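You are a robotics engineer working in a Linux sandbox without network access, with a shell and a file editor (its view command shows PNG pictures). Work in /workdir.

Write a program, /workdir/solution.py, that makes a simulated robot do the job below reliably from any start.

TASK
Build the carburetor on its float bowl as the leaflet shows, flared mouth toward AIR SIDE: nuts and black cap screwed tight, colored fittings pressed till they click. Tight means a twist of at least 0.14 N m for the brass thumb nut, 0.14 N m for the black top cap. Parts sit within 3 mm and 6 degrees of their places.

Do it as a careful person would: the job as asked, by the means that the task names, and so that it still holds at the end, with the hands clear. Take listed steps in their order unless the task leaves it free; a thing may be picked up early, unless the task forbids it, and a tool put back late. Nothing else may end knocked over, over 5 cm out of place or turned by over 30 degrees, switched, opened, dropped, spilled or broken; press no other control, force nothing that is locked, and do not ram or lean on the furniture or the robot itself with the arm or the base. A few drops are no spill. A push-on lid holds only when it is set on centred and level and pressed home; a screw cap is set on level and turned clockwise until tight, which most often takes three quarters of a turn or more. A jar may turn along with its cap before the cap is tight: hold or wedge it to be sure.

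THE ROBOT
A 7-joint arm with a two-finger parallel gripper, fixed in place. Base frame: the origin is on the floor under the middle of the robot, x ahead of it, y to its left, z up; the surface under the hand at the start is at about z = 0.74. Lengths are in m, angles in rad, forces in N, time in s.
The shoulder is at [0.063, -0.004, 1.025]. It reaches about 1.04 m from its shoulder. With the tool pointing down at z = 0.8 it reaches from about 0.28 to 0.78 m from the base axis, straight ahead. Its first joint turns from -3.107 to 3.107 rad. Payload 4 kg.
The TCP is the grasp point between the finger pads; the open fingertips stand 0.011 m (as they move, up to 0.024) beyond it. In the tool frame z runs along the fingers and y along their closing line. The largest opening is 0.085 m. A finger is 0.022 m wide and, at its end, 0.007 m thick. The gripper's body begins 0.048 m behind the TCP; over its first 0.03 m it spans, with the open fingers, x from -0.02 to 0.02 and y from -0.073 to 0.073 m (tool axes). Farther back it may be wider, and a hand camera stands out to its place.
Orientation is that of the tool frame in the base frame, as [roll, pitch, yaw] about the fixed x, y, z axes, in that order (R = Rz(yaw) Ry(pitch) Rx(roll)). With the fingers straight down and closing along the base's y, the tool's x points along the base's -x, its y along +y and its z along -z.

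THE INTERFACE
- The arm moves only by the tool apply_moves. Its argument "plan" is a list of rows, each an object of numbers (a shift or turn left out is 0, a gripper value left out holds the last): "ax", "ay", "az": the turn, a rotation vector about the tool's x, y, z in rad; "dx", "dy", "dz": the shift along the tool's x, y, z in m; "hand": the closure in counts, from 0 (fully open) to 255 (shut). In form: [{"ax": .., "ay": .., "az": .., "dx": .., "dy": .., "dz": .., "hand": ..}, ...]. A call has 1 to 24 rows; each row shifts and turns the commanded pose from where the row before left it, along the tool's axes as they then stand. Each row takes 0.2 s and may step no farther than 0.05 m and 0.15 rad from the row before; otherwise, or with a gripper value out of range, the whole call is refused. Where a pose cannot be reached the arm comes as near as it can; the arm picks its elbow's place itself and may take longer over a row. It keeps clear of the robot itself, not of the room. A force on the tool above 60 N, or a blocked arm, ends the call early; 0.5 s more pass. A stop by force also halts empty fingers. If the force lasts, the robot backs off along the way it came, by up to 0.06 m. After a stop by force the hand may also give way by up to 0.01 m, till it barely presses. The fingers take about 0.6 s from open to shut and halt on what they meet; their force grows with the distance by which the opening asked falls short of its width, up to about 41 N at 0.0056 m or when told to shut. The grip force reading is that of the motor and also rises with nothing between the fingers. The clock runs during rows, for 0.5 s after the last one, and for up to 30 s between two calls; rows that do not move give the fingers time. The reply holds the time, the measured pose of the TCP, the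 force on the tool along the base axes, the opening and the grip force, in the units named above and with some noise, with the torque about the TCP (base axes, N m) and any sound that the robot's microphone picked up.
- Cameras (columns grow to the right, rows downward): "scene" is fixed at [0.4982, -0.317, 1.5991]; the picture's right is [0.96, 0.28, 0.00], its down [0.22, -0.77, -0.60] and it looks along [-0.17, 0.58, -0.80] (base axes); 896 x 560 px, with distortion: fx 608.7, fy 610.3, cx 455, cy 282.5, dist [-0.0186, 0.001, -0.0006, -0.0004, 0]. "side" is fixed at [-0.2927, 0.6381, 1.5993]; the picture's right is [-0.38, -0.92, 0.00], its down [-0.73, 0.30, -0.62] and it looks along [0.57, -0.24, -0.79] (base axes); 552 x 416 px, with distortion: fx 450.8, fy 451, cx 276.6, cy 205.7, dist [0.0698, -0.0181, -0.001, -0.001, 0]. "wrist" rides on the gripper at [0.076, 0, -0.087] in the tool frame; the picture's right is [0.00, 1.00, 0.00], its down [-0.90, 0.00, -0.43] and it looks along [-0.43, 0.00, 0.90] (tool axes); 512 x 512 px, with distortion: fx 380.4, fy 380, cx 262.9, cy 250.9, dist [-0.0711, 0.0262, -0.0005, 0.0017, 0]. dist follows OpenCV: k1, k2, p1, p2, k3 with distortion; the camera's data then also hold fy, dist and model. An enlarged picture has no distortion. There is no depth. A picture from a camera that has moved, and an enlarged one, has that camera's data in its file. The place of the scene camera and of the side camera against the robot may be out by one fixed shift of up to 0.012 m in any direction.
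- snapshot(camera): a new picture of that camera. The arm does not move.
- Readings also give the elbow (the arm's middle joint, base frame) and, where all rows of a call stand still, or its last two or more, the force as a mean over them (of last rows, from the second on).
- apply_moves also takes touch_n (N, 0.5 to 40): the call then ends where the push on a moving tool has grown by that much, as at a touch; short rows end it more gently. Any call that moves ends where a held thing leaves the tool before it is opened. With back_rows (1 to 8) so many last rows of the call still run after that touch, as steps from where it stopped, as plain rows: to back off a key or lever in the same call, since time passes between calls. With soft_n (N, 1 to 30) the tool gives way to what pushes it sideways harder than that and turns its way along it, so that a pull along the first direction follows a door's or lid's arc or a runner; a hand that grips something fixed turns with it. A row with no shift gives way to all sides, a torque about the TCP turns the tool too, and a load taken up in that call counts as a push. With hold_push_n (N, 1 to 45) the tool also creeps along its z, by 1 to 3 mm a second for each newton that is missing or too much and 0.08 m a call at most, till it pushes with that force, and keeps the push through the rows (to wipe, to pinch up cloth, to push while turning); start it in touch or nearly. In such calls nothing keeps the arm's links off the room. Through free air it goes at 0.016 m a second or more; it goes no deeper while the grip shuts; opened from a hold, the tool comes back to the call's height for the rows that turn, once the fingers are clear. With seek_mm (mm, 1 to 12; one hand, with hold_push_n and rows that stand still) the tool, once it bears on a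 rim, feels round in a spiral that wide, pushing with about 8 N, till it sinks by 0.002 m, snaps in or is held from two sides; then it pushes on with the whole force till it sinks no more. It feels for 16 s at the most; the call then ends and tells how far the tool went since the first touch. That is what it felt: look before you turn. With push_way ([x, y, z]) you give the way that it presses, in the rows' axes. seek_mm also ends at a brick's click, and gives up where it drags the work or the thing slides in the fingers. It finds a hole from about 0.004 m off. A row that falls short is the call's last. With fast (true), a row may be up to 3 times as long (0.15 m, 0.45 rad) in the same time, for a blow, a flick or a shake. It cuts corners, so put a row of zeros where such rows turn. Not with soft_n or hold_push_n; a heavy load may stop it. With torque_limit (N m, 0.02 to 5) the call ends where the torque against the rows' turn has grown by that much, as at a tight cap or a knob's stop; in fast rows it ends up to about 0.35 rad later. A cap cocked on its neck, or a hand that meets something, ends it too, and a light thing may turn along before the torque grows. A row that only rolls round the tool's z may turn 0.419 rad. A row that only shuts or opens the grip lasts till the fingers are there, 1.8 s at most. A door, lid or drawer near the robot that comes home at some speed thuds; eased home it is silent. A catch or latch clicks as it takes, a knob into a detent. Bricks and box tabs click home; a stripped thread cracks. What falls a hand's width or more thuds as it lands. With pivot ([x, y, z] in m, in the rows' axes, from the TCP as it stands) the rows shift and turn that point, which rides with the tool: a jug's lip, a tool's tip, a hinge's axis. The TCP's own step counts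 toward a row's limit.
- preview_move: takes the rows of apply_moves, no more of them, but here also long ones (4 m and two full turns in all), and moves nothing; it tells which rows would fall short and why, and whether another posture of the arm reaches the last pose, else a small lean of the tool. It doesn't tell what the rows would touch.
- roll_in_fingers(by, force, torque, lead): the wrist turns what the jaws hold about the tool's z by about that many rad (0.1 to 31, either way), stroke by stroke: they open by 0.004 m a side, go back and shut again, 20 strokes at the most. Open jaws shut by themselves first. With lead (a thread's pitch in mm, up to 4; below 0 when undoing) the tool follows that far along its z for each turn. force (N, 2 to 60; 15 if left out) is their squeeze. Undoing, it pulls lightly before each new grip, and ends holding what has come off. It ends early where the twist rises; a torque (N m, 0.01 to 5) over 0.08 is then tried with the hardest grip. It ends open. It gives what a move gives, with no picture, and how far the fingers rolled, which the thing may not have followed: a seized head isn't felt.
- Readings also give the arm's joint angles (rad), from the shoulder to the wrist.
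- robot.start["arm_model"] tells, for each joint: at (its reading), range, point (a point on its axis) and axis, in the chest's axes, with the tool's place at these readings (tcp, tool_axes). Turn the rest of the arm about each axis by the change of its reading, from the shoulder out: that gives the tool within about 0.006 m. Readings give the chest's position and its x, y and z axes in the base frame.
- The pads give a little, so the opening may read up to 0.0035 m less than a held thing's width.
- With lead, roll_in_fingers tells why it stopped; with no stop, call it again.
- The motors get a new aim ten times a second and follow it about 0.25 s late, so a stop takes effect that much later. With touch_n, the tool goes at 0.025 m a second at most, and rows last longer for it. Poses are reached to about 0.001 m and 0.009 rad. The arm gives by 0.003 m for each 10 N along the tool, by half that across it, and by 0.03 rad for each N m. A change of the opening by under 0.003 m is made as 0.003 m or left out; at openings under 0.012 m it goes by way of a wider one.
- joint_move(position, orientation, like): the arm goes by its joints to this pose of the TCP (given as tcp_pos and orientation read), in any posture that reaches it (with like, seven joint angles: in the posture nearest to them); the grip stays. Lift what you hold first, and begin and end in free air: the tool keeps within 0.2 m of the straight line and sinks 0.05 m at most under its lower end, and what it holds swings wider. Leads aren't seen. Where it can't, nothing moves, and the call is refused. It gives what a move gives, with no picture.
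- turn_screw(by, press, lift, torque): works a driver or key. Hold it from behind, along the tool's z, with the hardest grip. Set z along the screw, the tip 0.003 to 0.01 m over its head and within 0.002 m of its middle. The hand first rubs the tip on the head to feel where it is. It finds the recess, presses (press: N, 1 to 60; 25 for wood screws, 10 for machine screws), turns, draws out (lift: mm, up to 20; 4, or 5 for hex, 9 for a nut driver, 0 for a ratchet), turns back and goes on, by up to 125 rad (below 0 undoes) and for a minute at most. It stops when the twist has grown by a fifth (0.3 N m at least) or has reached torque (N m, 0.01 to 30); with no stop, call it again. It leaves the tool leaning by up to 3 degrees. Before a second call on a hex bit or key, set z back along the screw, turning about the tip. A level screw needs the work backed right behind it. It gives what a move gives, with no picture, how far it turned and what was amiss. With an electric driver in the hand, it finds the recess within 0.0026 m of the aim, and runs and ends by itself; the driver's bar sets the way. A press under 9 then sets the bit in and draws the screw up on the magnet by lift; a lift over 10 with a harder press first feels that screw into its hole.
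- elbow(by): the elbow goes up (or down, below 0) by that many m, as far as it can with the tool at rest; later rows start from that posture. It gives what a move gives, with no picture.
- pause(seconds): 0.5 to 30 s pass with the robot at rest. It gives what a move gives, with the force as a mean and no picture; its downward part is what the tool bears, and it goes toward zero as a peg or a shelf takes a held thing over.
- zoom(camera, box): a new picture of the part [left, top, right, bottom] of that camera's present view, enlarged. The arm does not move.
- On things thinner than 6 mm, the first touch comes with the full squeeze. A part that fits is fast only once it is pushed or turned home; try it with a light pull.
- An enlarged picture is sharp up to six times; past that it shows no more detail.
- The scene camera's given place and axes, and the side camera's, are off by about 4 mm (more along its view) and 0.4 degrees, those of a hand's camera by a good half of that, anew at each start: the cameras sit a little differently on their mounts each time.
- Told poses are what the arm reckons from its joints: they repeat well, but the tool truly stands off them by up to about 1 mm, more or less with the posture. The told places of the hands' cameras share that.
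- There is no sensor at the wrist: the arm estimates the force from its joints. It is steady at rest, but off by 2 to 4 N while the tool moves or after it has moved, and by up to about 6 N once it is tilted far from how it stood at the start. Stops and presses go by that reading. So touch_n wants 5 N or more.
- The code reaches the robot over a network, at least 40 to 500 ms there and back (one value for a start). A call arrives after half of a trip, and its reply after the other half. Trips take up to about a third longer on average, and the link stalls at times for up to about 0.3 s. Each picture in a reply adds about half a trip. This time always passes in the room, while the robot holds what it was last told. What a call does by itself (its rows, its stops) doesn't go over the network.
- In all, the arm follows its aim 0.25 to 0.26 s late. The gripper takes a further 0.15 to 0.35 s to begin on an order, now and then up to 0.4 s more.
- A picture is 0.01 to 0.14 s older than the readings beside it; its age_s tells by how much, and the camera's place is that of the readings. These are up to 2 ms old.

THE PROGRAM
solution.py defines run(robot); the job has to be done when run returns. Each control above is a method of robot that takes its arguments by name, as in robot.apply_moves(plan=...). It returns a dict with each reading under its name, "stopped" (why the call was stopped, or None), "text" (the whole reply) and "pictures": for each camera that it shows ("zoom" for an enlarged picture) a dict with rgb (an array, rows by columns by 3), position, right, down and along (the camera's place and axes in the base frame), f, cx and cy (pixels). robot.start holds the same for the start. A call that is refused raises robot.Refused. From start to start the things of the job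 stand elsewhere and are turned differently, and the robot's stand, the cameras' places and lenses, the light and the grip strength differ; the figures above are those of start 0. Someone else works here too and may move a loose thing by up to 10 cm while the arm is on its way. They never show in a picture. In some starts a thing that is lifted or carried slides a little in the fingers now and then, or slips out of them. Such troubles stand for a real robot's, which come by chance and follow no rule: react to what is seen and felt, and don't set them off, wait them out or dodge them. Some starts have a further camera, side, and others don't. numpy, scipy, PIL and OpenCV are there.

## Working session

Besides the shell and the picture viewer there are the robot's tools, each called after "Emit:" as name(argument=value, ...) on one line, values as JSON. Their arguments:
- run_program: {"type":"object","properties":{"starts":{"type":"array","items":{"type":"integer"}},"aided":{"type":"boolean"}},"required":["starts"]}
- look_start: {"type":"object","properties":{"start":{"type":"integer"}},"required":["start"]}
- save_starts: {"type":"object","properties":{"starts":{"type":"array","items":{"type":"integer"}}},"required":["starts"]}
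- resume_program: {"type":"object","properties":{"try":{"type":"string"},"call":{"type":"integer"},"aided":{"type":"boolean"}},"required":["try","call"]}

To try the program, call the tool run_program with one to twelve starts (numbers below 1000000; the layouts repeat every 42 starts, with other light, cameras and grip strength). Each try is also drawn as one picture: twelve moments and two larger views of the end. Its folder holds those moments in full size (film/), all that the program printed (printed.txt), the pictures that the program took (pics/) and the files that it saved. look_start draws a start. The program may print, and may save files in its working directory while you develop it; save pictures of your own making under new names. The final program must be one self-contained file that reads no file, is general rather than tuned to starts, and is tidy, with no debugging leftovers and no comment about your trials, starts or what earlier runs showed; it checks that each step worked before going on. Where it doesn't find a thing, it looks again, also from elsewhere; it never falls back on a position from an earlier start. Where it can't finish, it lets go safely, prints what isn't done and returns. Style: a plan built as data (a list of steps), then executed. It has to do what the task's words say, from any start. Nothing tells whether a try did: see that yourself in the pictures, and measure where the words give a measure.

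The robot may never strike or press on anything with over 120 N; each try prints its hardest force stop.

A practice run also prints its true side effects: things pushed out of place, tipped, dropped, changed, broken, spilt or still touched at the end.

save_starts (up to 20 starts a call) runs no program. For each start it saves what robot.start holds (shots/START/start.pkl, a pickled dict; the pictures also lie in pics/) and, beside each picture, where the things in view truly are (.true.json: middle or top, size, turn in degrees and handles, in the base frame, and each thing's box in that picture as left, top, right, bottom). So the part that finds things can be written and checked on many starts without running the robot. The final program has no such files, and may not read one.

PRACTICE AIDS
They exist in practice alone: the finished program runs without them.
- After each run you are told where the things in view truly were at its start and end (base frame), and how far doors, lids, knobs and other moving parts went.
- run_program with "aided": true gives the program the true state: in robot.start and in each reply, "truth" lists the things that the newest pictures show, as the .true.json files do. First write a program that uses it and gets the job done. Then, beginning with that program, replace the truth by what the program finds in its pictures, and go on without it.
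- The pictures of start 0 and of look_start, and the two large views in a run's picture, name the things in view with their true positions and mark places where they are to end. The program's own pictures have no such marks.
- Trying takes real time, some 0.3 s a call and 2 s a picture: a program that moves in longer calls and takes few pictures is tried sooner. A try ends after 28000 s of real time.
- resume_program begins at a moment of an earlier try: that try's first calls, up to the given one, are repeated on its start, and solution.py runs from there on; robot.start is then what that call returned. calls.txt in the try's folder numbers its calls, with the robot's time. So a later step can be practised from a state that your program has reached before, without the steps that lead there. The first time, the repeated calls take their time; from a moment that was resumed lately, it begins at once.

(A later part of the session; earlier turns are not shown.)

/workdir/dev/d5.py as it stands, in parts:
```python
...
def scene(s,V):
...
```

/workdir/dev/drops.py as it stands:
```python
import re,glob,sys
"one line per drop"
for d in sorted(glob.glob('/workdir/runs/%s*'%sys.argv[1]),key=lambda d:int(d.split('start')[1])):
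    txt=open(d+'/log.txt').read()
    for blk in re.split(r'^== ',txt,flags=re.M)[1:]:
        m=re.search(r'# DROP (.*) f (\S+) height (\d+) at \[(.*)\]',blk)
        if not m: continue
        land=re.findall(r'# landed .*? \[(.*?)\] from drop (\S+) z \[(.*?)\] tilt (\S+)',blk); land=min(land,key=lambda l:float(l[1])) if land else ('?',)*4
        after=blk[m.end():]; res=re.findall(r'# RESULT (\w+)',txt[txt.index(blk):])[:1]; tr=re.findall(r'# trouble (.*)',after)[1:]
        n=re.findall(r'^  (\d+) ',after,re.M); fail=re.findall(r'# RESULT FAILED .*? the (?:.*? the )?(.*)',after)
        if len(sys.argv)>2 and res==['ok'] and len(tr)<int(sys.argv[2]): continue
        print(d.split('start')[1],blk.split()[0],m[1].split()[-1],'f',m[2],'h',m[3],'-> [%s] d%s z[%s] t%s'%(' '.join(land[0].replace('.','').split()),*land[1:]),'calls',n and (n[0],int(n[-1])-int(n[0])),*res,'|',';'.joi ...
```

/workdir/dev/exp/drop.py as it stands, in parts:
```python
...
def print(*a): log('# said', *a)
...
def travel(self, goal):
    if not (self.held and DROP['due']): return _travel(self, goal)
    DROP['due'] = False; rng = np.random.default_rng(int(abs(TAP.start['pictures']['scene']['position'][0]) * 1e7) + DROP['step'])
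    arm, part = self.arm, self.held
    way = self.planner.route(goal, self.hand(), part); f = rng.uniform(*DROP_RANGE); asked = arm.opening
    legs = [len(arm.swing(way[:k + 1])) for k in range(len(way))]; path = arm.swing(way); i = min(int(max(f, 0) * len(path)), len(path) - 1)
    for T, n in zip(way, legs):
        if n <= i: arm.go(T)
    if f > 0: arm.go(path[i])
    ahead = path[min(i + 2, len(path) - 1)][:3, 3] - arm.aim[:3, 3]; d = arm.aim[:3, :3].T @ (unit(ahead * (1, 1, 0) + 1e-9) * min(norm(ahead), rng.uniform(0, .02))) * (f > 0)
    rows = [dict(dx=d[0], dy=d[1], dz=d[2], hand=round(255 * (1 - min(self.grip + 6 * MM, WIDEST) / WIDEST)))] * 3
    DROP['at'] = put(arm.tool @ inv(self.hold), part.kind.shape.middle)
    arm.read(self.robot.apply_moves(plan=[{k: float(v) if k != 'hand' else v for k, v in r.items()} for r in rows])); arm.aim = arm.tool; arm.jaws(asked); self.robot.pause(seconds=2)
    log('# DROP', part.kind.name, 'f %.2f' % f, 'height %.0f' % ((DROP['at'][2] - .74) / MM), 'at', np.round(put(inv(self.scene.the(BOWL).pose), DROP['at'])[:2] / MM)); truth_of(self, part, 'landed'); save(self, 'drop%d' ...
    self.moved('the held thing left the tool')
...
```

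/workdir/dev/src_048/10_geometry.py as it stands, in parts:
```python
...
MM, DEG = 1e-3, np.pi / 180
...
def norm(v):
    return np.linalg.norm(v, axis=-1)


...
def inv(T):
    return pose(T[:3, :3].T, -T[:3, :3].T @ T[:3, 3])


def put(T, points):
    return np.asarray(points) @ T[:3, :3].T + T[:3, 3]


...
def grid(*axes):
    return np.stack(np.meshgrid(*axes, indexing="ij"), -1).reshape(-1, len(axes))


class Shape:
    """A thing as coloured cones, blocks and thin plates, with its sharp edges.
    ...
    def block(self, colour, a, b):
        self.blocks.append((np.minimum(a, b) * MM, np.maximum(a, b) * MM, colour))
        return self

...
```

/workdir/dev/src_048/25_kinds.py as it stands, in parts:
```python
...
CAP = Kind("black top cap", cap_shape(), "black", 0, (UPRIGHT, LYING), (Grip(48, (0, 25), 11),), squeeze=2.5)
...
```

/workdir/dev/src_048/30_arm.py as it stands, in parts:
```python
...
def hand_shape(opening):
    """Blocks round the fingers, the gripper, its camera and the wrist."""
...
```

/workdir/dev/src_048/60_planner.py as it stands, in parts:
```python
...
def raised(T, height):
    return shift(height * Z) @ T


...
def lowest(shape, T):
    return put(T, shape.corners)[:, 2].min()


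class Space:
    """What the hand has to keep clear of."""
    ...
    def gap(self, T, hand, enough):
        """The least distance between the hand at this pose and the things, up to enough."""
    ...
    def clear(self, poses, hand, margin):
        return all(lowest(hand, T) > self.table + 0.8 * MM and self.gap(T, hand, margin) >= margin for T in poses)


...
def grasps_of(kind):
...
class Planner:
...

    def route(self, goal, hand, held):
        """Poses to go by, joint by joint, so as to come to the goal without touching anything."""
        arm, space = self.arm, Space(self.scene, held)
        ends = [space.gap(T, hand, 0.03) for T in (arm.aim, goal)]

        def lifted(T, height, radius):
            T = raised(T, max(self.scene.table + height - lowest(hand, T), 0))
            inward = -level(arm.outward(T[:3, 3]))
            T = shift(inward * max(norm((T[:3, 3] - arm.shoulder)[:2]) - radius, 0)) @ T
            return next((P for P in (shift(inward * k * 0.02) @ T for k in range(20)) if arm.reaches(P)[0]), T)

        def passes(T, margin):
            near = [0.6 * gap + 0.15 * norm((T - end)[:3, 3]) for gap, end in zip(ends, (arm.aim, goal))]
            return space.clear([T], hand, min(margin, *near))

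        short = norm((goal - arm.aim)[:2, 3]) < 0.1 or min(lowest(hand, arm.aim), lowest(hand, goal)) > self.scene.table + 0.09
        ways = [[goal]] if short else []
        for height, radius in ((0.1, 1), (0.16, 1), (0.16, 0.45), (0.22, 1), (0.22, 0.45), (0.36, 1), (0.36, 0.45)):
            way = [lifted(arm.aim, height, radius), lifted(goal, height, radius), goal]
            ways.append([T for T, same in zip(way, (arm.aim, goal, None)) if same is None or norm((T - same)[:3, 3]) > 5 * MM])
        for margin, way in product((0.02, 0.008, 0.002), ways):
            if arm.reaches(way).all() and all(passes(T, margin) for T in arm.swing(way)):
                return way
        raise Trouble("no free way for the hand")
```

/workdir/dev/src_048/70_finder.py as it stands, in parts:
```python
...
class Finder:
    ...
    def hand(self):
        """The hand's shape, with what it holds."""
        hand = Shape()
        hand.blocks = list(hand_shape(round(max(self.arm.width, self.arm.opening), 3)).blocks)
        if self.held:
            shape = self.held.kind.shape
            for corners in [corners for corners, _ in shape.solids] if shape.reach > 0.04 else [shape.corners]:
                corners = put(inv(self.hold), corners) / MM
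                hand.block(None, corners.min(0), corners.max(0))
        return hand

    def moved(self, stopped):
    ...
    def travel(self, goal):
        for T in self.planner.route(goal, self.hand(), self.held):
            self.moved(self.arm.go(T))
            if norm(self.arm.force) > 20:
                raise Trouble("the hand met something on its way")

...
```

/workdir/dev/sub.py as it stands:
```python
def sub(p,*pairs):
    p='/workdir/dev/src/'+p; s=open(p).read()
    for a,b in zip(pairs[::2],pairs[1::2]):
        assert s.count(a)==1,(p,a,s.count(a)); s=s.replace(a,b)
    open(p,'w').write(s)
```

```bash
cd /workdir; sed -n '/^== 12/,$p' runs/050_start148/log.txt | cut -c1-170 | head -40; ls runs/050_start148/*.state; cat dev/src/10_geometry.py | sed -n 1,256p
```

```text
== 12 black cap on the tower call 96 cpu 62 wall 274
  97 joint {} z=122.9 F=[ 1.1 -0.1 -0.4] tz=0.140 w=47.3 g=0  
  98 joint {} z=101.9 F=[ 1.2  0.3 -0.4] tz=0.080 w=47.3 g=0  
  100 joint {} z=123.1 F=[ 1.   0.2 -1.1] tz=0.000 w=47.3 g=0  
  101 joint {} z=123.1 F=[ 0.9 -0.4 -0.5] tz=0.040 w=47.3 g=0  
  102 joint {} z=112.1 F=[-1.2  0.9 -0.1] tz=0.010 w=47.3 g=0  
# examine black top cap [(0.45, 0.88, 1.0), (0.45, 0.88, 1.0), (0.14, 0.28, -0.0), (0.07, 0.17, -0.0)]
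  104 apply {'n': 1, 'hand': 0} z=111.3 F=[0.2 0.9 0. ] tz=0.040 w=85.2 g=0  
  105 joint {} z=189.5 F=[ 0.7  0.4 -1. ] tz=-0.040 w=85.2 g=0  
  107 joint {} z=214.9 F=[0.  0.2 0.1] tz=0.060 w=85.2 g=0  
  109 joint {} z=112.9 F=[ 0.6  0.7 -0.7] tz=0.070 w=85.2 g=0  
  111 joint {} z=111.0 F=[0.8 0.2 0.1] tz=0.060 w=85.2 g=0  
# examine black top cap [(0.57, 0.95, 1.0), (0.57, 0.95, 1.0), (0.09, 0.18, 0.0), (0.07, 0.19, -0.0)]
# grasp (48, -30, 11.5, 0, 0) 0
  113 apply {'n': 1, 'hand': 78} z=111.0 F=[0.8 0.2 0.1] tz=0.060 w=59.3 g=0  
  114 joint {} z=120.1 F=[ 0.6  0.4 -0.7] tz=0.140 w=59.3 g=0  
  115 joint {} z=121.7 F=[ 0.7  0.7 -0.6] tz=0.090 w=59.3 g=0  
  116 joint {} z=85.8 F=[-1.2 -0.6  0. ] tz=0.050 w=59.3 g=0  
# confirm 0.98 [-0.3  0.2 -0. ]
  118 apply {'n': 2} z=62.7 F=[-0.2  0.4  0.3] tz=0.110 w=59.3 g=0  
  119 apply {'touch_n': 6, 'n': 14} z=29.1 F=[ 0.9 -0.5 -0.1] tz=0.100 w=59.3 g=0  
# confirm 0.94 [ 0.2  0.  -0. ]
# off [ 0.3  0.  -0.3]
  121 apply {'n': 1, 'hand': 118} z=29.6 F=[ 1.1 -0.6  0.1] tz=0.100 w=47.5 g=19  
  122 apply {'n': 2} z=39.0 F=[ 0.6  0.4 -1.7] tz=0.030 w=47.5 g=18  
  123 apply {'n': 6} z=69.3 F=[ 0.6  0.7 -2.6] tz=-0.160 w=47.5 g=19  
# hold 0.97 [-0.1  0.1  0.2 -0.   0.2 -0. ]
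#   err [-0.4 -0.1 -0.7] tilt 0/0 
# trouble no free way for the hand
  125 apply {'n': 4} z=138.5 F=[ 0.3 -0.5 -1.3] tz=0.110 w=47.5 g=18  
  126 apply {'n': 4} z=208.9 F=[-0.3 -0.2 -0.4] tz=0.040 w=47.5 g=19  
  127 apply {'n': 4} z=279.1 F=[ 0.8 -0.4 -0.3] tz=0.140 w=47.5 g=18  
  128 apply {'n': 5} z=318.3 F=[-0.4  1.4 -1.5] tz=-0.120 w=47.5 g=19  
  129 apply {'n': 4} z=387.1 F=[ 0.1  1.5 -0.8] tz=-0.050 w=47.5 g=19  
  130 apply {'n': 4} z=456.8 F=[ 1.3  0.7 -1.3] tz=0.030 w=47.5 g=18  
  131 apply {'n': 4} z=456.9 F=[ 1.3  0.7 -1.3] tz=0.040 w=47.5 g=19  {'out of reach, approached as far as the arm can': 'row 1 (row 1: joint 4 at its end (1 is at the sh
  132 apply {'n': 5} z=478.9 F=[ 1.2  1.6 -0.9] tz=-0.050 w=47.5 g=18  {'out of reach, approached as far as the arm can': 'row 4 (row 4: joint 4 at its end (1 is at the s
  133 joint {} z=328.7 F=[ 1.4  0.3 -0.6] tz=0.030 w=47.5 g=19  
cpu 72 calls 133 wall 355 {'apply_moves': array([39., 75.,  0.]), 'joint_move': array([ 49., 160.,   0.]), 'snapshot': array([11., 12., 11.]), 'zoom': array([34., 33., 34
runs/050_start148/line58.state
runs/050_start148/line88.state
runs/050_start148/step02.state
runs/050_start148/step03.state
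runs/050_start148/step12.state
"""Builds the carburetor on its float bowl, step by step as the leaflet shows.

The parts are found by colour and outline in the hand camera's pictures and
measured by fitting their edges. Each is gripped, stood upright if need be,
measured again in the fingers, and then set in, pressed or screwed home.
Shapes are given in mm; everything else is in m, rad and N.
"""
from contextlib import contextmanager, suppress
from copy import copy
from dataclasses import dataclass, replace
from functools import cache, cached_property, partial
from itertools import chain, islice, product

import cv2
import numpy as np
from scipy import ndimage
from scipy.spatial import ConvexHull, cKDTree
from scipy.spatial.transform import Rotation

MM, DEG = 1e-3, np.pi / 180
X, Y, Z = np.eye(3)


class Trouble(Exception):
    """Something did not go as it should."""


# ---------------------------------------------------------------- geometry

def norm(v):
    return np.linalg.norm(v, axis=-1)


def unit(v):
    return np.asarray(v, float) / (norm(v)[..., None] + 1e-12)


def wrap(angle):
    return (angle + np.pi) % (2 * np.pi) - np.pi


def between(u, v):
    return np.arccos(np.clip((unit(u) * unit(v)).sum(-1), -1, 1))


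def spin(axis, angle):
    return Rotation.from_rotvec(np.asarray(angle, float)[..., None] * axis).as_matrix()


def pose(R=np.eye(3), p=(0, 0, 0)):
    T = np.eye(4)
    T[:3, :3], T[:3, 3] = R, p
    return T


def shift(p):
    return pose(p=p)


def turned(axis, angle):
    return pose(spin(axis, angle))


def inv(T):
    return pose(T[:3, :3].T, -T[:3, :3].T @ T[:3, 3])


def put(T, points):
    return np.asarray(points) @ T[:3, :3].T + T[:3, 3]


def about(point, axis, angle):
    """The turn about an axis through a point."""
    return shift(point) @ turned(axis, angle) @ shift(-point)


def twist(x):
    """The pose of a shift x[:3] and a rotation vector x[3:]."""
    return pose(Rotation.from_rotvec(x[3:]).as_matrix(), x[:3])


def untwist(T):
    return np.r_[T[:3, 3], Rotation.from_matrix(T[:3, :3]).as_rotvec()]


def level(heading):
    return np.array([np.cos(heading), np.sin(heading), 0])


def heading_of(v):
    return np.arctan2(v[1], v[0])


def circle(axis, count):
    """Unit vectors all round an axis."""
    a = unit(np.cross(axis, X if abs(axis[0]) < 0.8 else Y))
    angles = (np.arange(count)[:, None] + 0.5) * 2 * np.pi / count
    return a * np.cos(angles) + np.cross(axis, a) * np.sin(angles)


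def grid(*axes):
    return np.stack(np.meshgrid(*axes, indexing="ij"), -1).reshape(-1, len(axes))


class Shape:
    """A thing as coloured cones, blocks and thin plates, with its sharp edges.

    bore: the radius and the height of an opening down its axis, through which one can look in.
    """

    def __init__(self, bore=None):
        self.cones, self.blocks, self.plates, self.spots, self.ways, self.bore = [], [], [], [], [], bore

    def ring(self, centre, radius, axis=Z):
        out = circle(axis, 12 + 2 * round(radius))
        self.spots.append((centre + radius * out) * MM)
        self.ways.append(np.cross(axis, out))
        return self

    def line(self, *corners):
        for a, b in zip(np.array(corners, float), np.array(corners[1:], float)):
            count = 2 + round(norm(b - a) / 5)
            self.spots.append((a + (b - a) * (np.arange(count)[:, None] + 1) / (count + 1)) * MM)
            self.ways.append(np.tile(unit(b - a), (count, 1)))
        return self

    def frame(self, x, y, z):
        return self.line((x, y, z), (-x, y, z), (-x, -y, z), (x, -y, z), (x, y, z))

    def cone(self, colour, a, b, ra, rb, outlined=True):
        self.cones.append((np.array(a) * MM, np.array(b) * MM, ra * MM, rb * MM, colour, outlined))
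        return self

    def block(self, colour, a, b):
        self.blocks.append((np.minimum(a, b) * MM, np.maximum(a, b) * MM, colour))
        return self

    def plate(self, colour, *corners):
        self.plates.append((np.array(corners) * MM, colour))
        return self

    def lathe(self, colour, *profile, at=(0, 0), outlined=True):
        """A turned piece from (radius, height) pairs, bottom first."""
        for (ra, za), (rb, zb) in zip(profile, profile[1:]):
            if zb > za:
                self.cone(colour, (*at, za), (*at, zb), ra, rb, outlined and zb - za > 2.5)
        return self

    def rings(self, *profile, at=(0, 0)):
        for radius, z in profile:
            self.ring((*at, z), radius)
        return self

    def edges(self, eye):
        """Points and directions of the edges and outlines as seen from eye."""
        spots, ways = list(self.spots), list(self.ways)
        for a, b, ra, rb, _, outlined in self.cones:
            length, axis = norm(b - a), unit(b - a)
            height = (eye - a) @ axis
            out = eye - a - height * axis
            cos = (ra + (rb - ra) * height / length) / (norm(out) + 1e-9)
            if not outlined or abs(cos) > 0.9:
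                continue
            count = 3 + round(length / (2.5 * MM))
            along = (np.arange(count)[:, None] + 1) / (count + 1)
            for side in (-1, 1):
                w = cos * unit(out) + side * np.sqrt(1 - cos ** 2) * np.cross(axis, unit(out))
                p, q = a + ra * w, b + rb * w
                spots.append(p + (q - p) * along)
                ways.append(np.tile(unit(q - p), (count, 1)))
        spots, ways = np.vstack(spots), np.vstack(ways)
        shown = ~self.hides(spots, eye)
        return spots[shown], ways[shown]

    def hides(self, points, eye, skin=0.15 * MM):
        """Which of the points this shape hides from eye."""
        ray, hit = eye - points, np.zeros(len(points), bool)
        with np.errstate(all="ignore"):
            for low, high, _ in self.blocks:
                t0, t1 = (low + skin - points) / ray, (high - skin - points) / ray
                hit |= np.maximum(np.minimum(t0, t1).max(1), 0) < np.minimum(np.maximum(t0, t1).min(1), 1)
            for corners, _ in self.plates:
                sides = np.roll(corners, -1, 0) - corners
                normal = np.cross(*sides[:2])
                t = (corners[0] - points) @ normal / (ray @ normal)
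                inside = np.cross(sides, (points + t[:, None] * ray)[:, None] - corners) @ normal > 0
                hit |= (t > 0.002) & (t < 1) & inside.all(1)
            for a, b, ra, rb, _, _ in self.cones:
                length, axis = norm(b - a), unit(b - a)
                height, rise = (points - a) @ axis, ray @ axis
                out, away = points - a - height[:, None] * axis, ray - rise[:, None] * axis
                t0, t1 = -height / rise, (length - height) / rise
                first, last = np.maximum(np.minimum(t0, t1), 0), np.minimum(np.maximum(t0, t1), 1)
                nearest = np.clip(-(out * away).sum(1) / (away * away).sum(1), first, last)
                for t in (first, last, nearest):
                    radius = ra + (rb - ra) * (height + t * rise) / length
                    hit |= (last - first > 1e-4) & (norm(out + t[:, None] * away) < radius - skin)
            if self.bore:
                radius, top = np.array(self.bore) * MM
                rim = points + ray * (top - points[:, 2:]) / ray[:, 2:]
                hit = np.where(norm(points[:, :2]) < radius, (points[:, 2] < top - skin) & (norm(rim[:, :2]) > radius + skin), hit)
        return hit

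    @cached_property
    def solids(self):
        """The corners and the colour of each convex piece."""
        pieces = [(grid(*zip(low, high)), colour) for low, high, colour in self.blocks] + self.plates
        for a, b, ra, rb, colour, _ in self.cones:
            out = circle(unit(b - a), 16)
            pieces.append((np.vstack([a + ra * out, b + rb * out]), colour))
        return pieces

    @cached_property
    def corners(self):
        return np.vstack([corners for corners, _ in self.solids])

    @cached_property
    def colours(self):
        return list(dict.fromkeys(colour for _, colour in self.solids))

    @cached_property
    def pieces(self):
        """For each piece that shows: its rows in corners, and the number of its colour."""
        ends = np.cumsum([len(corners) for corners, _ in self.solids])
        return [(slice(end - len(corners), end), 1 + self.colours.index(colour))
                for end, (corners, colour) in zip(ends, self.solids) if colour != "air"]

    @cached_property
    def middle(self):
        return (self.corners.min(0) + self.corners.max(0)) / 2

    @cached_property
    def top(self):
        return self.corners[:, 2].max()

    @cached_property
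    def reach(self):
        return norm(self.corners - self.middle).max()

    @cached_property
    def skin(self):
        """Points all over the surface."""
        gap, points = 4 * MM, []
        for low, high, _ in self.blocks:
            inside = grid(*(np.linspace(a, b, 2 + int((b - a) / gap)) for a, b in zip(low, high)))
            points.append(inside[((inside == low) | (inside == high)).any(1)])
        for corners, _ in self.plates:
            a, b, c, d = corners[[0, 1, 2, -1]]
            u, v = grid(*(np.linspace(0, 1, 2 + int(norm(side) / (1.5 * gap))) for side in (b - a, d - a))).T[..., None]
            points.append((a + u * (b - a)) * (1 - v) + (d + u * (c - d)) * v)
        for a, b, ra, rb, _, _ in self.cones:
            out = circle(unit(b - a), 8 + int(7 * max(ra, rb) / gap))
            points += [a + (b - a) * t + (ra + (rb - ra) * t) * out
                       for t in np.linspace(0, 1, 2 + int(norm(b - a) / gap))]
            points += [end + r * t * out for end, r in ((a, ra), (b, rb)) for t in np.arange(0, 1, gap / r)]
        return np.vstack(points)
```

```bash
cd /workdir/dev; python3 - <<'E'
from rl import *
for kind,key in ((CAP,(48,-30,11.5,0,0)),):
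    g=[g for g in grasps_of(kind) if g.key==key][0]
    c=put(inv(g.pose),kind.shape.corners); box=grid(*zip(c.min(0),c.max(0)))
    print(kind.name,'box reaches below the part by',-put(g.pose,box)[:,2].min()*1000,'mm; goal is 15 mm over the table')
E
cd ..; python3 dev/drops.py 048 1 | cut -c1-210
```

```text
black top cap box reaches below the part by 20.215362249971378 mm; goal is 15 mm over the table
137 7 plunger f 0.70 h 172 -> [748 -467] d507.0 z[-743, -721] t92 calls ('490', 61) FAILED |  oke plunger was not found
137 10 needle f 0.09 h 135 -> [191 76] d75.0 z[-6, 13] t85 calls ('681', 29) FAILED | the hand edle could not be mounted
137 13 boot f 0.21 h 108 -> [-62 -61] d31.0 z[-5, 30] t141 calls ('933', 482) ok | its place;its place;its place;its place
138 6 inlet f 0.88 h 130 -> [50 -67] d58.0 z[-2, 15] t91 calls ('410', 134) ok | the hand
138 8 cap f -0.11 h 86 -> [296 4] d11.0 z[27, 48] t83 calls ('674', 712) FAILED | its place;its place;its place;its place;its place ow vent cap was not found
138 9 slide f 0.14 h 130 -> [80 -246] d96.0 z[-3, 35] t90 calls ('1406', 119) FAILED |  ottle slide was not found
138 10 needle f -0.11 h 106 -> [145 24] d31.0 z[-5, 11] t85 calls ('1544', 210) FAILED | its place jet needle was not found
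138 11 spring f 0.90 h 171 -> [2 -0] d11.0 z[111, 149] t58 calls ('1776', 139) FAILED |  lide spring was not found
139 2 gasket f 0.88 h 104 -> [-18 -3] d19.0 z[52, 55] t0 calls ('176', 84) FAILED |  gasket was not found
139 6 inlet f 0.05 h 116 -> [345 -1] d0.0 z[24, 49] t101 calls ('490', 374) FAILED | fuel inlet;its place  fuel inlet was not found
139 7 plunger f 0.51 h 368 -> [-63 -125] d45.0 z[0, 26] t180 calls ('888', 15) FAILED | choke plunger blue choke plunger
139 9 slide f 0.62 h 188 -> [119 -26] d52.0 z[-5, 37] t90 calls ('983', 117) FAILED |  ottle slide was not found
139 10 needle f 0.79 h 192 -> [-6 -1] d32.0 z[59, 126] t13 calls ('1130', 119) FAILED |  jet needle was not found
139 12 cap f 0.26 h 179 -> [-142 -4] d262.0 z[-754, -692] t152 calls ('1469', 97) FAILED |  ack top cap was not found
140 1 float f -0.08 h 51 -> [-173 -48] d9.0 z[0, 24] t90 calls ('112', 148) ok | its place
140 6 inlet f 0.81 h 130 -> [108 18] d32.0 z[-1, 15] t91 calls ('731', 134) ok | the hand
140 10 needle f 0.84 h 192 -> [-1 1] d17.0 z[65, 131] t0 calls ('1276', 132) FAILED |  jet needle was not found
141 2 gasket f 0.82 h 103 -> [-70 -11] d13.0 z[-5, 84] t34 calls ('218', 72) FAILED |  gasket was not found
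141 6 inlet f 0.47 h 125 -> [190 56] d39.0 z[-3, 17] t91 calls ('527', 139) ok | the hand
141 8 cap f 0.52 h 174 -> [118 12] d31.0 z[0, 25] t180 calls ('818', 40) FAILED | vent cap yellow vent cap
141 9 slide f 0.29 h 188 -> [121 -84] d110.0 z[0, 58] t180 calls ('881', 238) FAILED | its place;throttle slide ottle slide was not found
141 10 needle f -0.05 h 107 -> [258 72] d114.0 z[-6, 13] t85 calls ('1139', 545) FAILED | its place;its place;its place;its place jet needle
141 11 spring f 0.21 h 176 -> [223 192] d210.0 z[3, 27] t0 calls ('1706', 126) FAILED |  lide spring was not found
142 2 gasket f 0.42 h 105 -> [-242 -75] d6.0 z[0, 3] t0 calls ('178', 150) FAILED | the fingers;the fingers gasket was not found
142 6 inlet f 0.29 h 124 -> [252 26] d16.0 z[0, 36] t0 calls ('507', 121) FAILED |   fuel inlet was not found
142 7 plunger f 0.34 h 102 -> [155 -34] d105.0 z[0, 26] t179 calls ('650', 40) FAILED | choke plunger blue choke plunger
142 10 needle f 0.04 h 127 -> [164 2] d7.0 z[5, 71] t2 calls ('864', 93) ok | jet needle
142 12 cap f 0.76 h 180 -> [379 -73] d296.0 z[0, 35] t0 calls ('1029', 92) FAILED |  ack top cap was not found
143 2 gasket f -0.04 h 61 -> [-345 -171] d1.0 z[14, 17] t0 calls ('211', 132) FAILED | its place;the fingers gasket
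143 6 inlet f 0.39 h 125 -> [223 24] d6.0 z[0, 36] t0 calls ('1266', 124) FAILED |   fuel inlet was not found
143 8 cap f 0.82 h 174 -> [240 -113] d229.0 z[11, 36] t112 calls ('1533', 74) FAILED | vent cap yellow vent cap
143 9 slide f 0.74 h 189 -> [931 -893] d1216.0 z[-740, -679] t6 calls ('1632', 418) FAILED | its place;the hand;the hand ottle slide was not found
143 10 needle f 0.16 h 160 -> [243 159] d172.0 z[-3, 16] t85 calls ('2070', 229) FAILED | the hand;the hand jet needle was not found
143 11 spring f 0.41 h 175 -> [-43 -89] d121.0 z[0, 21] t90 calls ('2321', 289) FAILED | its place lide spring was not found
144 2 gasket f 0.44 h 106 -> [-224 -70] d12.0 z[-4, 27] t15 calls ('181', 80) FAILED |  gasket was not found
144 4 nut f 0.34 h 42 -> [-250 -41] d3.0 z[-1, 28] t100 calls ('323', 154) ok | its place
144 5 nut f 0.33 h 112 -> [-267 -276] d78.0 z[-2, 24] t90 calls ('499', 612) ok | its place;the fingers;its place;its place;its place;its place
144 8 cap f 0.51 h 176 -> [202 83] d91.0 z[0, 25] t180 calls ('1457', 42) FAILED | vent cap yellow vent cap
144 9 slide f 0.75 h 190 -> [281 -201] d244.0 z[0, 58] t0 calls ('1522', 126) FAILED |  ottle slide was not found
144 10 needle f 0.52 h 192 -> [166 -2] d66.0 z[4, 71] t6 calls ('1671', 187) FAILED | its place jet needle was not found
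144 12 cap f 0.62 h 181 -> [-58 -157] d98.0 z[0, 35] t0 calls ('1934', 95) FAILED |  ack top cap was not found
```

```bash
cd /workdir; python3 - <<'E'
import sys; sys.path.insert(0,'dev'); from sub import sub
sub('10_geometry.py','''    @cached_property
    def skin(self):''','''    @cached_property
    def boxed(self):
        """The same as plain blocks: one round each piece, or one round the whole if it is small."""
        boxes = Shape()
        for corners in [corners for corners, _ in self.solids] if self.reach > 0.04 else [self.corners]:
            boxes.block(None, corners.min(0) / MM, corners.max(0) / MM)
        return boxes

    @cached_property
    def skin(self):''')
sub('70_finder.py','''        """The hand's shape, with what it holds."""
        hand = Shape()
        hand.blocks = list(hand_shape(round(max(self.arm.width, self.arm.opening), 3)).blocks)
        if self.held:
            shape = self.held.kind.shape
            for corners in [corners for corners, _ in shape.solids] if shape.reach > 0.04 else [shape.corners]:
                corners = put(inv(self.hold), corners) / MM
                hand.block(None, corners.min(0), corners.max(0))
        return hand
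''','''        return hand_shape(round(max(self.arm.width, self.arm.opening), 3))
''','''        for T in self.planner.route(goal, self.hand(), self.held):
''','''        for T in self.planner.route(goal, self.hand(), self.held, self.hold):
''')
sub('60_planner.py','''    def route(self, goal, hand, held):
        """Poses to go by, joint by joint, so as to come to the goal without touching anything."""
        arm, space = self.arm, Space(self.scene, held)
        ends = [space.gap(T, hand, 0.03) for T in (arm.aim, goal)]

        def lifted(T, height, radius):
            T = raised(T, max(self.scene.table + height - lowest(hand, T), 0))
''','''    def route(self, goal, hand, held, hold):
        """Poses to go by, joint by joint, so as to come to the goal without touching anything."""
        arm, space = self.arm, Space(self.scene, held)
        moving = [(hand, np.eye(4))] + ([(held.kind.shape.boxed, inv(hold))] if held else [])
        ends = [min(space.gap(T @ at, shape, 0.03) for shape, at in moving) for T in (arm.aim, goal)]

        def over_table(T):
            return min(lowest(shape, T @ at) for shape, at in moving) - self.scene.table

        def lifted(T, height, radius):
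            T = raised(T, max(height - over_table(T), 0))
''','''            return space.clear([T], hand, min(margin, *near))

        short = norm((goal - arm.aim)[:2, 3]) < 0.1 or min(lowest(hand, arm.aim), lowest(hand, goal)) > self.scene.table + 0.09
''','''            return all(space.clear([T @ at], shape, min(margin, *near)) for shape, at in moving)

        short = norm((goal - arm.aim)[:2, 3]) < 0.1 or min(over_table(arm.aim), over_table(goal)) > 0.09
''')
E
sed -i 's/self.planner.route(goal, self.hand(), part)/self.planner.route(goal, self.hand(), part, self.hold)/' dev/exp/drop.py
cat dev/sub.py; grep -h "^# grasp" runs/046_*/log.txt | sort | uniq -c | sort -rn | head -40; cat dev/slips.py
```

```text
def sub(p,*pairs):
    p='/workdir/dev/src/'+p; s=open(p).read()
    for a,b in zip(pairs[::2],pairs[1::2]):
        assert s.count(a)==1,(p,a,s.count(a)); s=s.replace(a,b)
    open(p,'w').write(s)
     22 # grasp (22, 0, 16.0, 0, 0) 0
     21 # grasp (24, 0, 14.5, 0, 0) 0
     16 # grasp (22, -60, 11.5, 2.5, 0) 0
     12 # grasp (56, 0, -3.5, 0, 0) 0
      9 # grasp (48, 0, 13.0, 0, 0) 0
      9 # grasp (32, 0, 47.5, 0, 0) 0
      9 # grasp (16, 0, 14.0, 0, 0) 0
      9 # grasp (10, 0, 57.0, 0, 0) 0
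      8 # grasp (41, 0, 51.5, 0, 0) 0
      8 # grasp (17, 0, 15.0, 0, 0) 0
      8 # grasp (16, -60, 7.0, 0, 0) 0
      7 # grasp (20, 0, 13.0, 0, 0) 0
      7 # grasp (14, 0, 16.0, 0, 0) 0
      5 # grasp (22, -60, 11.5, -1.2, 0) 0
      5 # grasp (16, -45, 14.0, -1.2, 0) 0
      4 # grasp (22, -90, 11.5, 4, 0) 0
      4 # grasp (16, 90, 16.0, 4, 0) 0
      3 # grasp () 0.01
      2 # grasp (22, 90, 11.5, 4, 0) 0
      2 # grasp (22, -60, 11.5, 4, 0) 0
      2 # grasp (16, 45, 14.0, -1.2, 0) 0
      2 # grasp (16, -45, 12.5, -2.5, 0) 0
      2 # grasp (14, -15, 17.5, 0, 0) 0
      1 # grasp (48, -15, 13.0, 0, 0) 0
      1 # grasp (42, 0, 14.5, 0, 0) 0
      1 # grasp (42, -15, 14.5, 0, 0) 0
      1 # grasp (41, 15, 51.5, 0, 1) 0
      1 # grasp (41, 0, 51.5, 0, 1) 0
      1 # grasp (32, -15, 47.5, 0, 0) 0
      1 # grasp (24, 15, 14.5, 0, 0) 0
      1 # grasp (24, -15, 14.5, 0, 0) 0
      1 # grasp (22, 105, 11.5, 6, 0) 0
      1 # grasp (20, -15, 17.5, 0, 0) 0
      1 # grasp (20, -15, 13.0, 0, 0) 0
      1 # grasp (17, -15, 16.5, 0, 0) 0
      1 # grasp (16, 90, 24.5, 4, 0) 0
      1 # grasp (16, 90, 12.5, 4, 0) 0
      1 # grasp (16, 90, 11.0, 6, 0) 0
      1 # grasp (16, 90, 1.0, 4, 0) 0
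      1 # grasp (16, 75, 12.5, 4, 0) 0
import re,glob,sys,numpy as np
for d in sorted(glob.glob('/workdir/runs/%s*'%sys.argv[1]),key=lambda d:int(d.split('start')[1])):
    L=open(d+'/log.txt').read().split('\n'); step=None; n=0; said=0
    for i,l in enumerate(L):
        if l.startswith('=='): step=' '.join(l.split()[1:4]); said=0
        m=re.match(r'  (\d+) ',l)
        if m: n=int(m[1])
        if l.startswith('# grasp'): said=0; first=None
        if l.startswith('# hold'):
            v=[float(x) for x in re.findall(r'-?\d+\.?\d*',l)]; e=L[i+1] if 'err' in L[i+1] else ''
            ev=[float(x) for x in re.findall(r'-?\d+\.?\d*',e)]
            first=first or v[0]
            bad=v[0]<.6 or v[0]<.75*first or np.linalg.norm(v[1:4])>2 or np.linalg.norm(v[4:])>3.5 or ev and (np.linalg.norm(np.array(ev[:3])+(0,0,1.2))>3 or abs(ev[3]-ev[4])>3)
            if bad and said<2: said+=1; print(d.split('start')[1],step,n+1,'%.2f'%first,l[7:],e[4:])
```

```bash
cd /workdir; for f in runs/03*/log.txt runs/04[0-7]*/log.txt; do awk -v f=$f '/^==/{s=$3" "$4" "$5} /^# grasp/{g=$0} /slipped out/{print f, s, g}' $f; done 2>/dev/null | cut -c6-140; python3 dev/slips.py 046 | cut -c1-150
```

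```text
031_start28/log.txt first thumb nut # grasp (22, -60, 11.5, 4, 0) 0
040_start57/log.txt second thumb nut # grasp (22, -90, 11.5, 4, 0) 0
041_start53/log.txt first thumb nut # grasp (22, -60, 11.5, 2.5, 0) 0
046_start126/log.txt slide in the # grasp (32, 0, 47.5, 0, 0) 0
120 7 blue choke 666 0.96 0.93 [ 0.1  0.2 -0.2 -0.  -0.4  0.1] err [ 0.  -2.5  0.5] tilt 92/92 !!
121 1 second float 95 0.76 0.83 [ 0.2  0.3  2.4  0.3 -0.6 -0. ] err [0.8 0.6 0.2] tilt 1/1 
124 7 blue choke 667 0.82 0.82 [ 0.3  0.4 -0.   0.1 -0.7  0.1] err [ 3.4 -2.4 -0.5] tilt 93/92 !!
124 13 red boot 937 0.99 0.99 [-0.   0.2 -0.1  0.  -0.1  0. ] err [ 2.1  2.5 -0.5] tilt 90/90 !!
126 0 first float 83 0.74 0.88 [ 0.3  0.1  2.2  0.1  0.  -0.1] err [ 0.5 -0.3 -1.4] tilt 1/2 
126 1 second float 125 0.90 0.89 [ 0.3  0.1  2.9  0.1  0.2 -0.1] err [-0.3 -0.1 -0.8] tilt 1/1 
126 7 blue choke 710 0.91 0.88 [ 0.3  0.   2.5 -0.   0.   0. ] err [-3.6 -3.6 -4.5] tilt 92/93 !!
126 7 blue choke 728 0.57 0.57 [ 0.8 -0.   0.4 -0.  -0.7 -0. ] err [-1.8 -2.5 -2.1] tilt 93/92 !!
127 7 blue choke 640 0.98 0.89 [ 0.4  0.4  2.5 -0.  -0.1  0.1] err [-1.7 -2.4 -4.2] tilt 93/93 !!
127 7 blue choke 642 0.98 0.94 [ 0.2  0.  -0.   0.  -0.1 -0. ] err [-1.5 -2.6 -3.9] tilt 92/92 !!
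127 7 blue choke 660 0.55 0.55 [-0.2  0.5 -0.5  0.  -0.5  0. ] err [-2.1 -1.9 -1.1] tilt 93/92 !!
127 13 red boot 938 0.94 1.00 [-0.   0.4 -0.1  0.  -0.   0.1] err [ 2.5 -1.9 -0.9] tilt 90/90 !!
128 8 yellow vent 803 0.90 0.79 [-0.5  2.2  0.2  6.4  1.  -0.1] err [ 1.8 -0.4 -1.1] tilt 6/11 
128 8 yellow vent 805 0.90 0.96 [ 0.2  1.   0.1  4.  -0.4 -0.1] err [ 0.6  0.7 -1.9] tilt 4/5 
128 13 red boot 1018 0.93 0.69 [ 0.1  0.1  1.2  0.2  0.3 -0.3] err [ 1.3 -1.  -2.3] tilt 90/91 !!
129 3 body over 153 0.77 0.81 [ 0.2 -0.1 -0.3 -0.1 -0.4  0.2] err [ 2.4  2.  -1.4] tilt 0/1 !!
129 4 first thumb 236 0.95 0.93 [-3.9  0.1  0.7  0.3  9.  -0. ] err [ 0.4  0.8 -2.6] tilt 7/6 !!
129 4 first thumb 246 0.95 0.00 [ 0.  -0.   0.1  0.   0.  -0. ] 
129 4 first thumb 338 0.96 0.96 [-0.7 -0.  -0.  -0.   1.5  0. ] err [-0.3 -0.1 27.6] tilt 2/0 !!
129 4 first thumb 340 0.96 0.42 [-0.2  0.  -1.2 -0.1 -0.  -0. ] err [ 1.1  0.1 23.2] tilt 2/0 !!
129 4 first thumb 470 0.95 0.97 [-0.7 -0.  -0.2  0.   1.4 -0. ] err [ 0.1 -0.  27.5] tilt 1/0 !!
129 4 first thumb 472 0.95 0.77 [  5.   -0.   11.7   0.  -14.1   0. ] err [ 1.4  0.1 11.4] tilt 16/0 !!
129 4 first thumb 632 0.96 0.96 [-0.7  0.  -0.1  0.1  1.4 -0. ] err [-0.9 -0.5 27.9] tilt 1/0 !!
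129 4 first thumb 634 0.96 0.44 [-0.2  0.2 -1.3  0.2 -0.1 -0. ] err [ 0.8 -0.2 23.3] tilt 2/0 !!
130 7 blue choke 659 0.63 0.63 [ 0.5  0.1  0.2  0.1 -0.5  0.1] err [-0.9  3.1 -1.1] tilt 93/92 !!
131 7 blue choke 732 0.51 0.51 [ 0.7  0.   0.3  0.  -0.7  0. ] err [-2.1  0.5 -2.2] tilt 93/92 !!
133 3 body over 165 0.81 0.87 [0.  0.1 0.2 0.  0.  0.1] err [ 2.5  1.8 -0.6] tilt 0/0 !!
133 7 blue choke 641 0.71 0.71 [ 0.3  0.2 -0.1  0.  -0.7  0. ] err [ 2.5 -1.7 -1. ] tilt 93/92 !!
136 4 first thumb 192 0.99 0.97 [ 2.6  0.3 -0.4  0.  -4.8  0. ] err [0.3 0.1 0.1] tilt 5/6 
```

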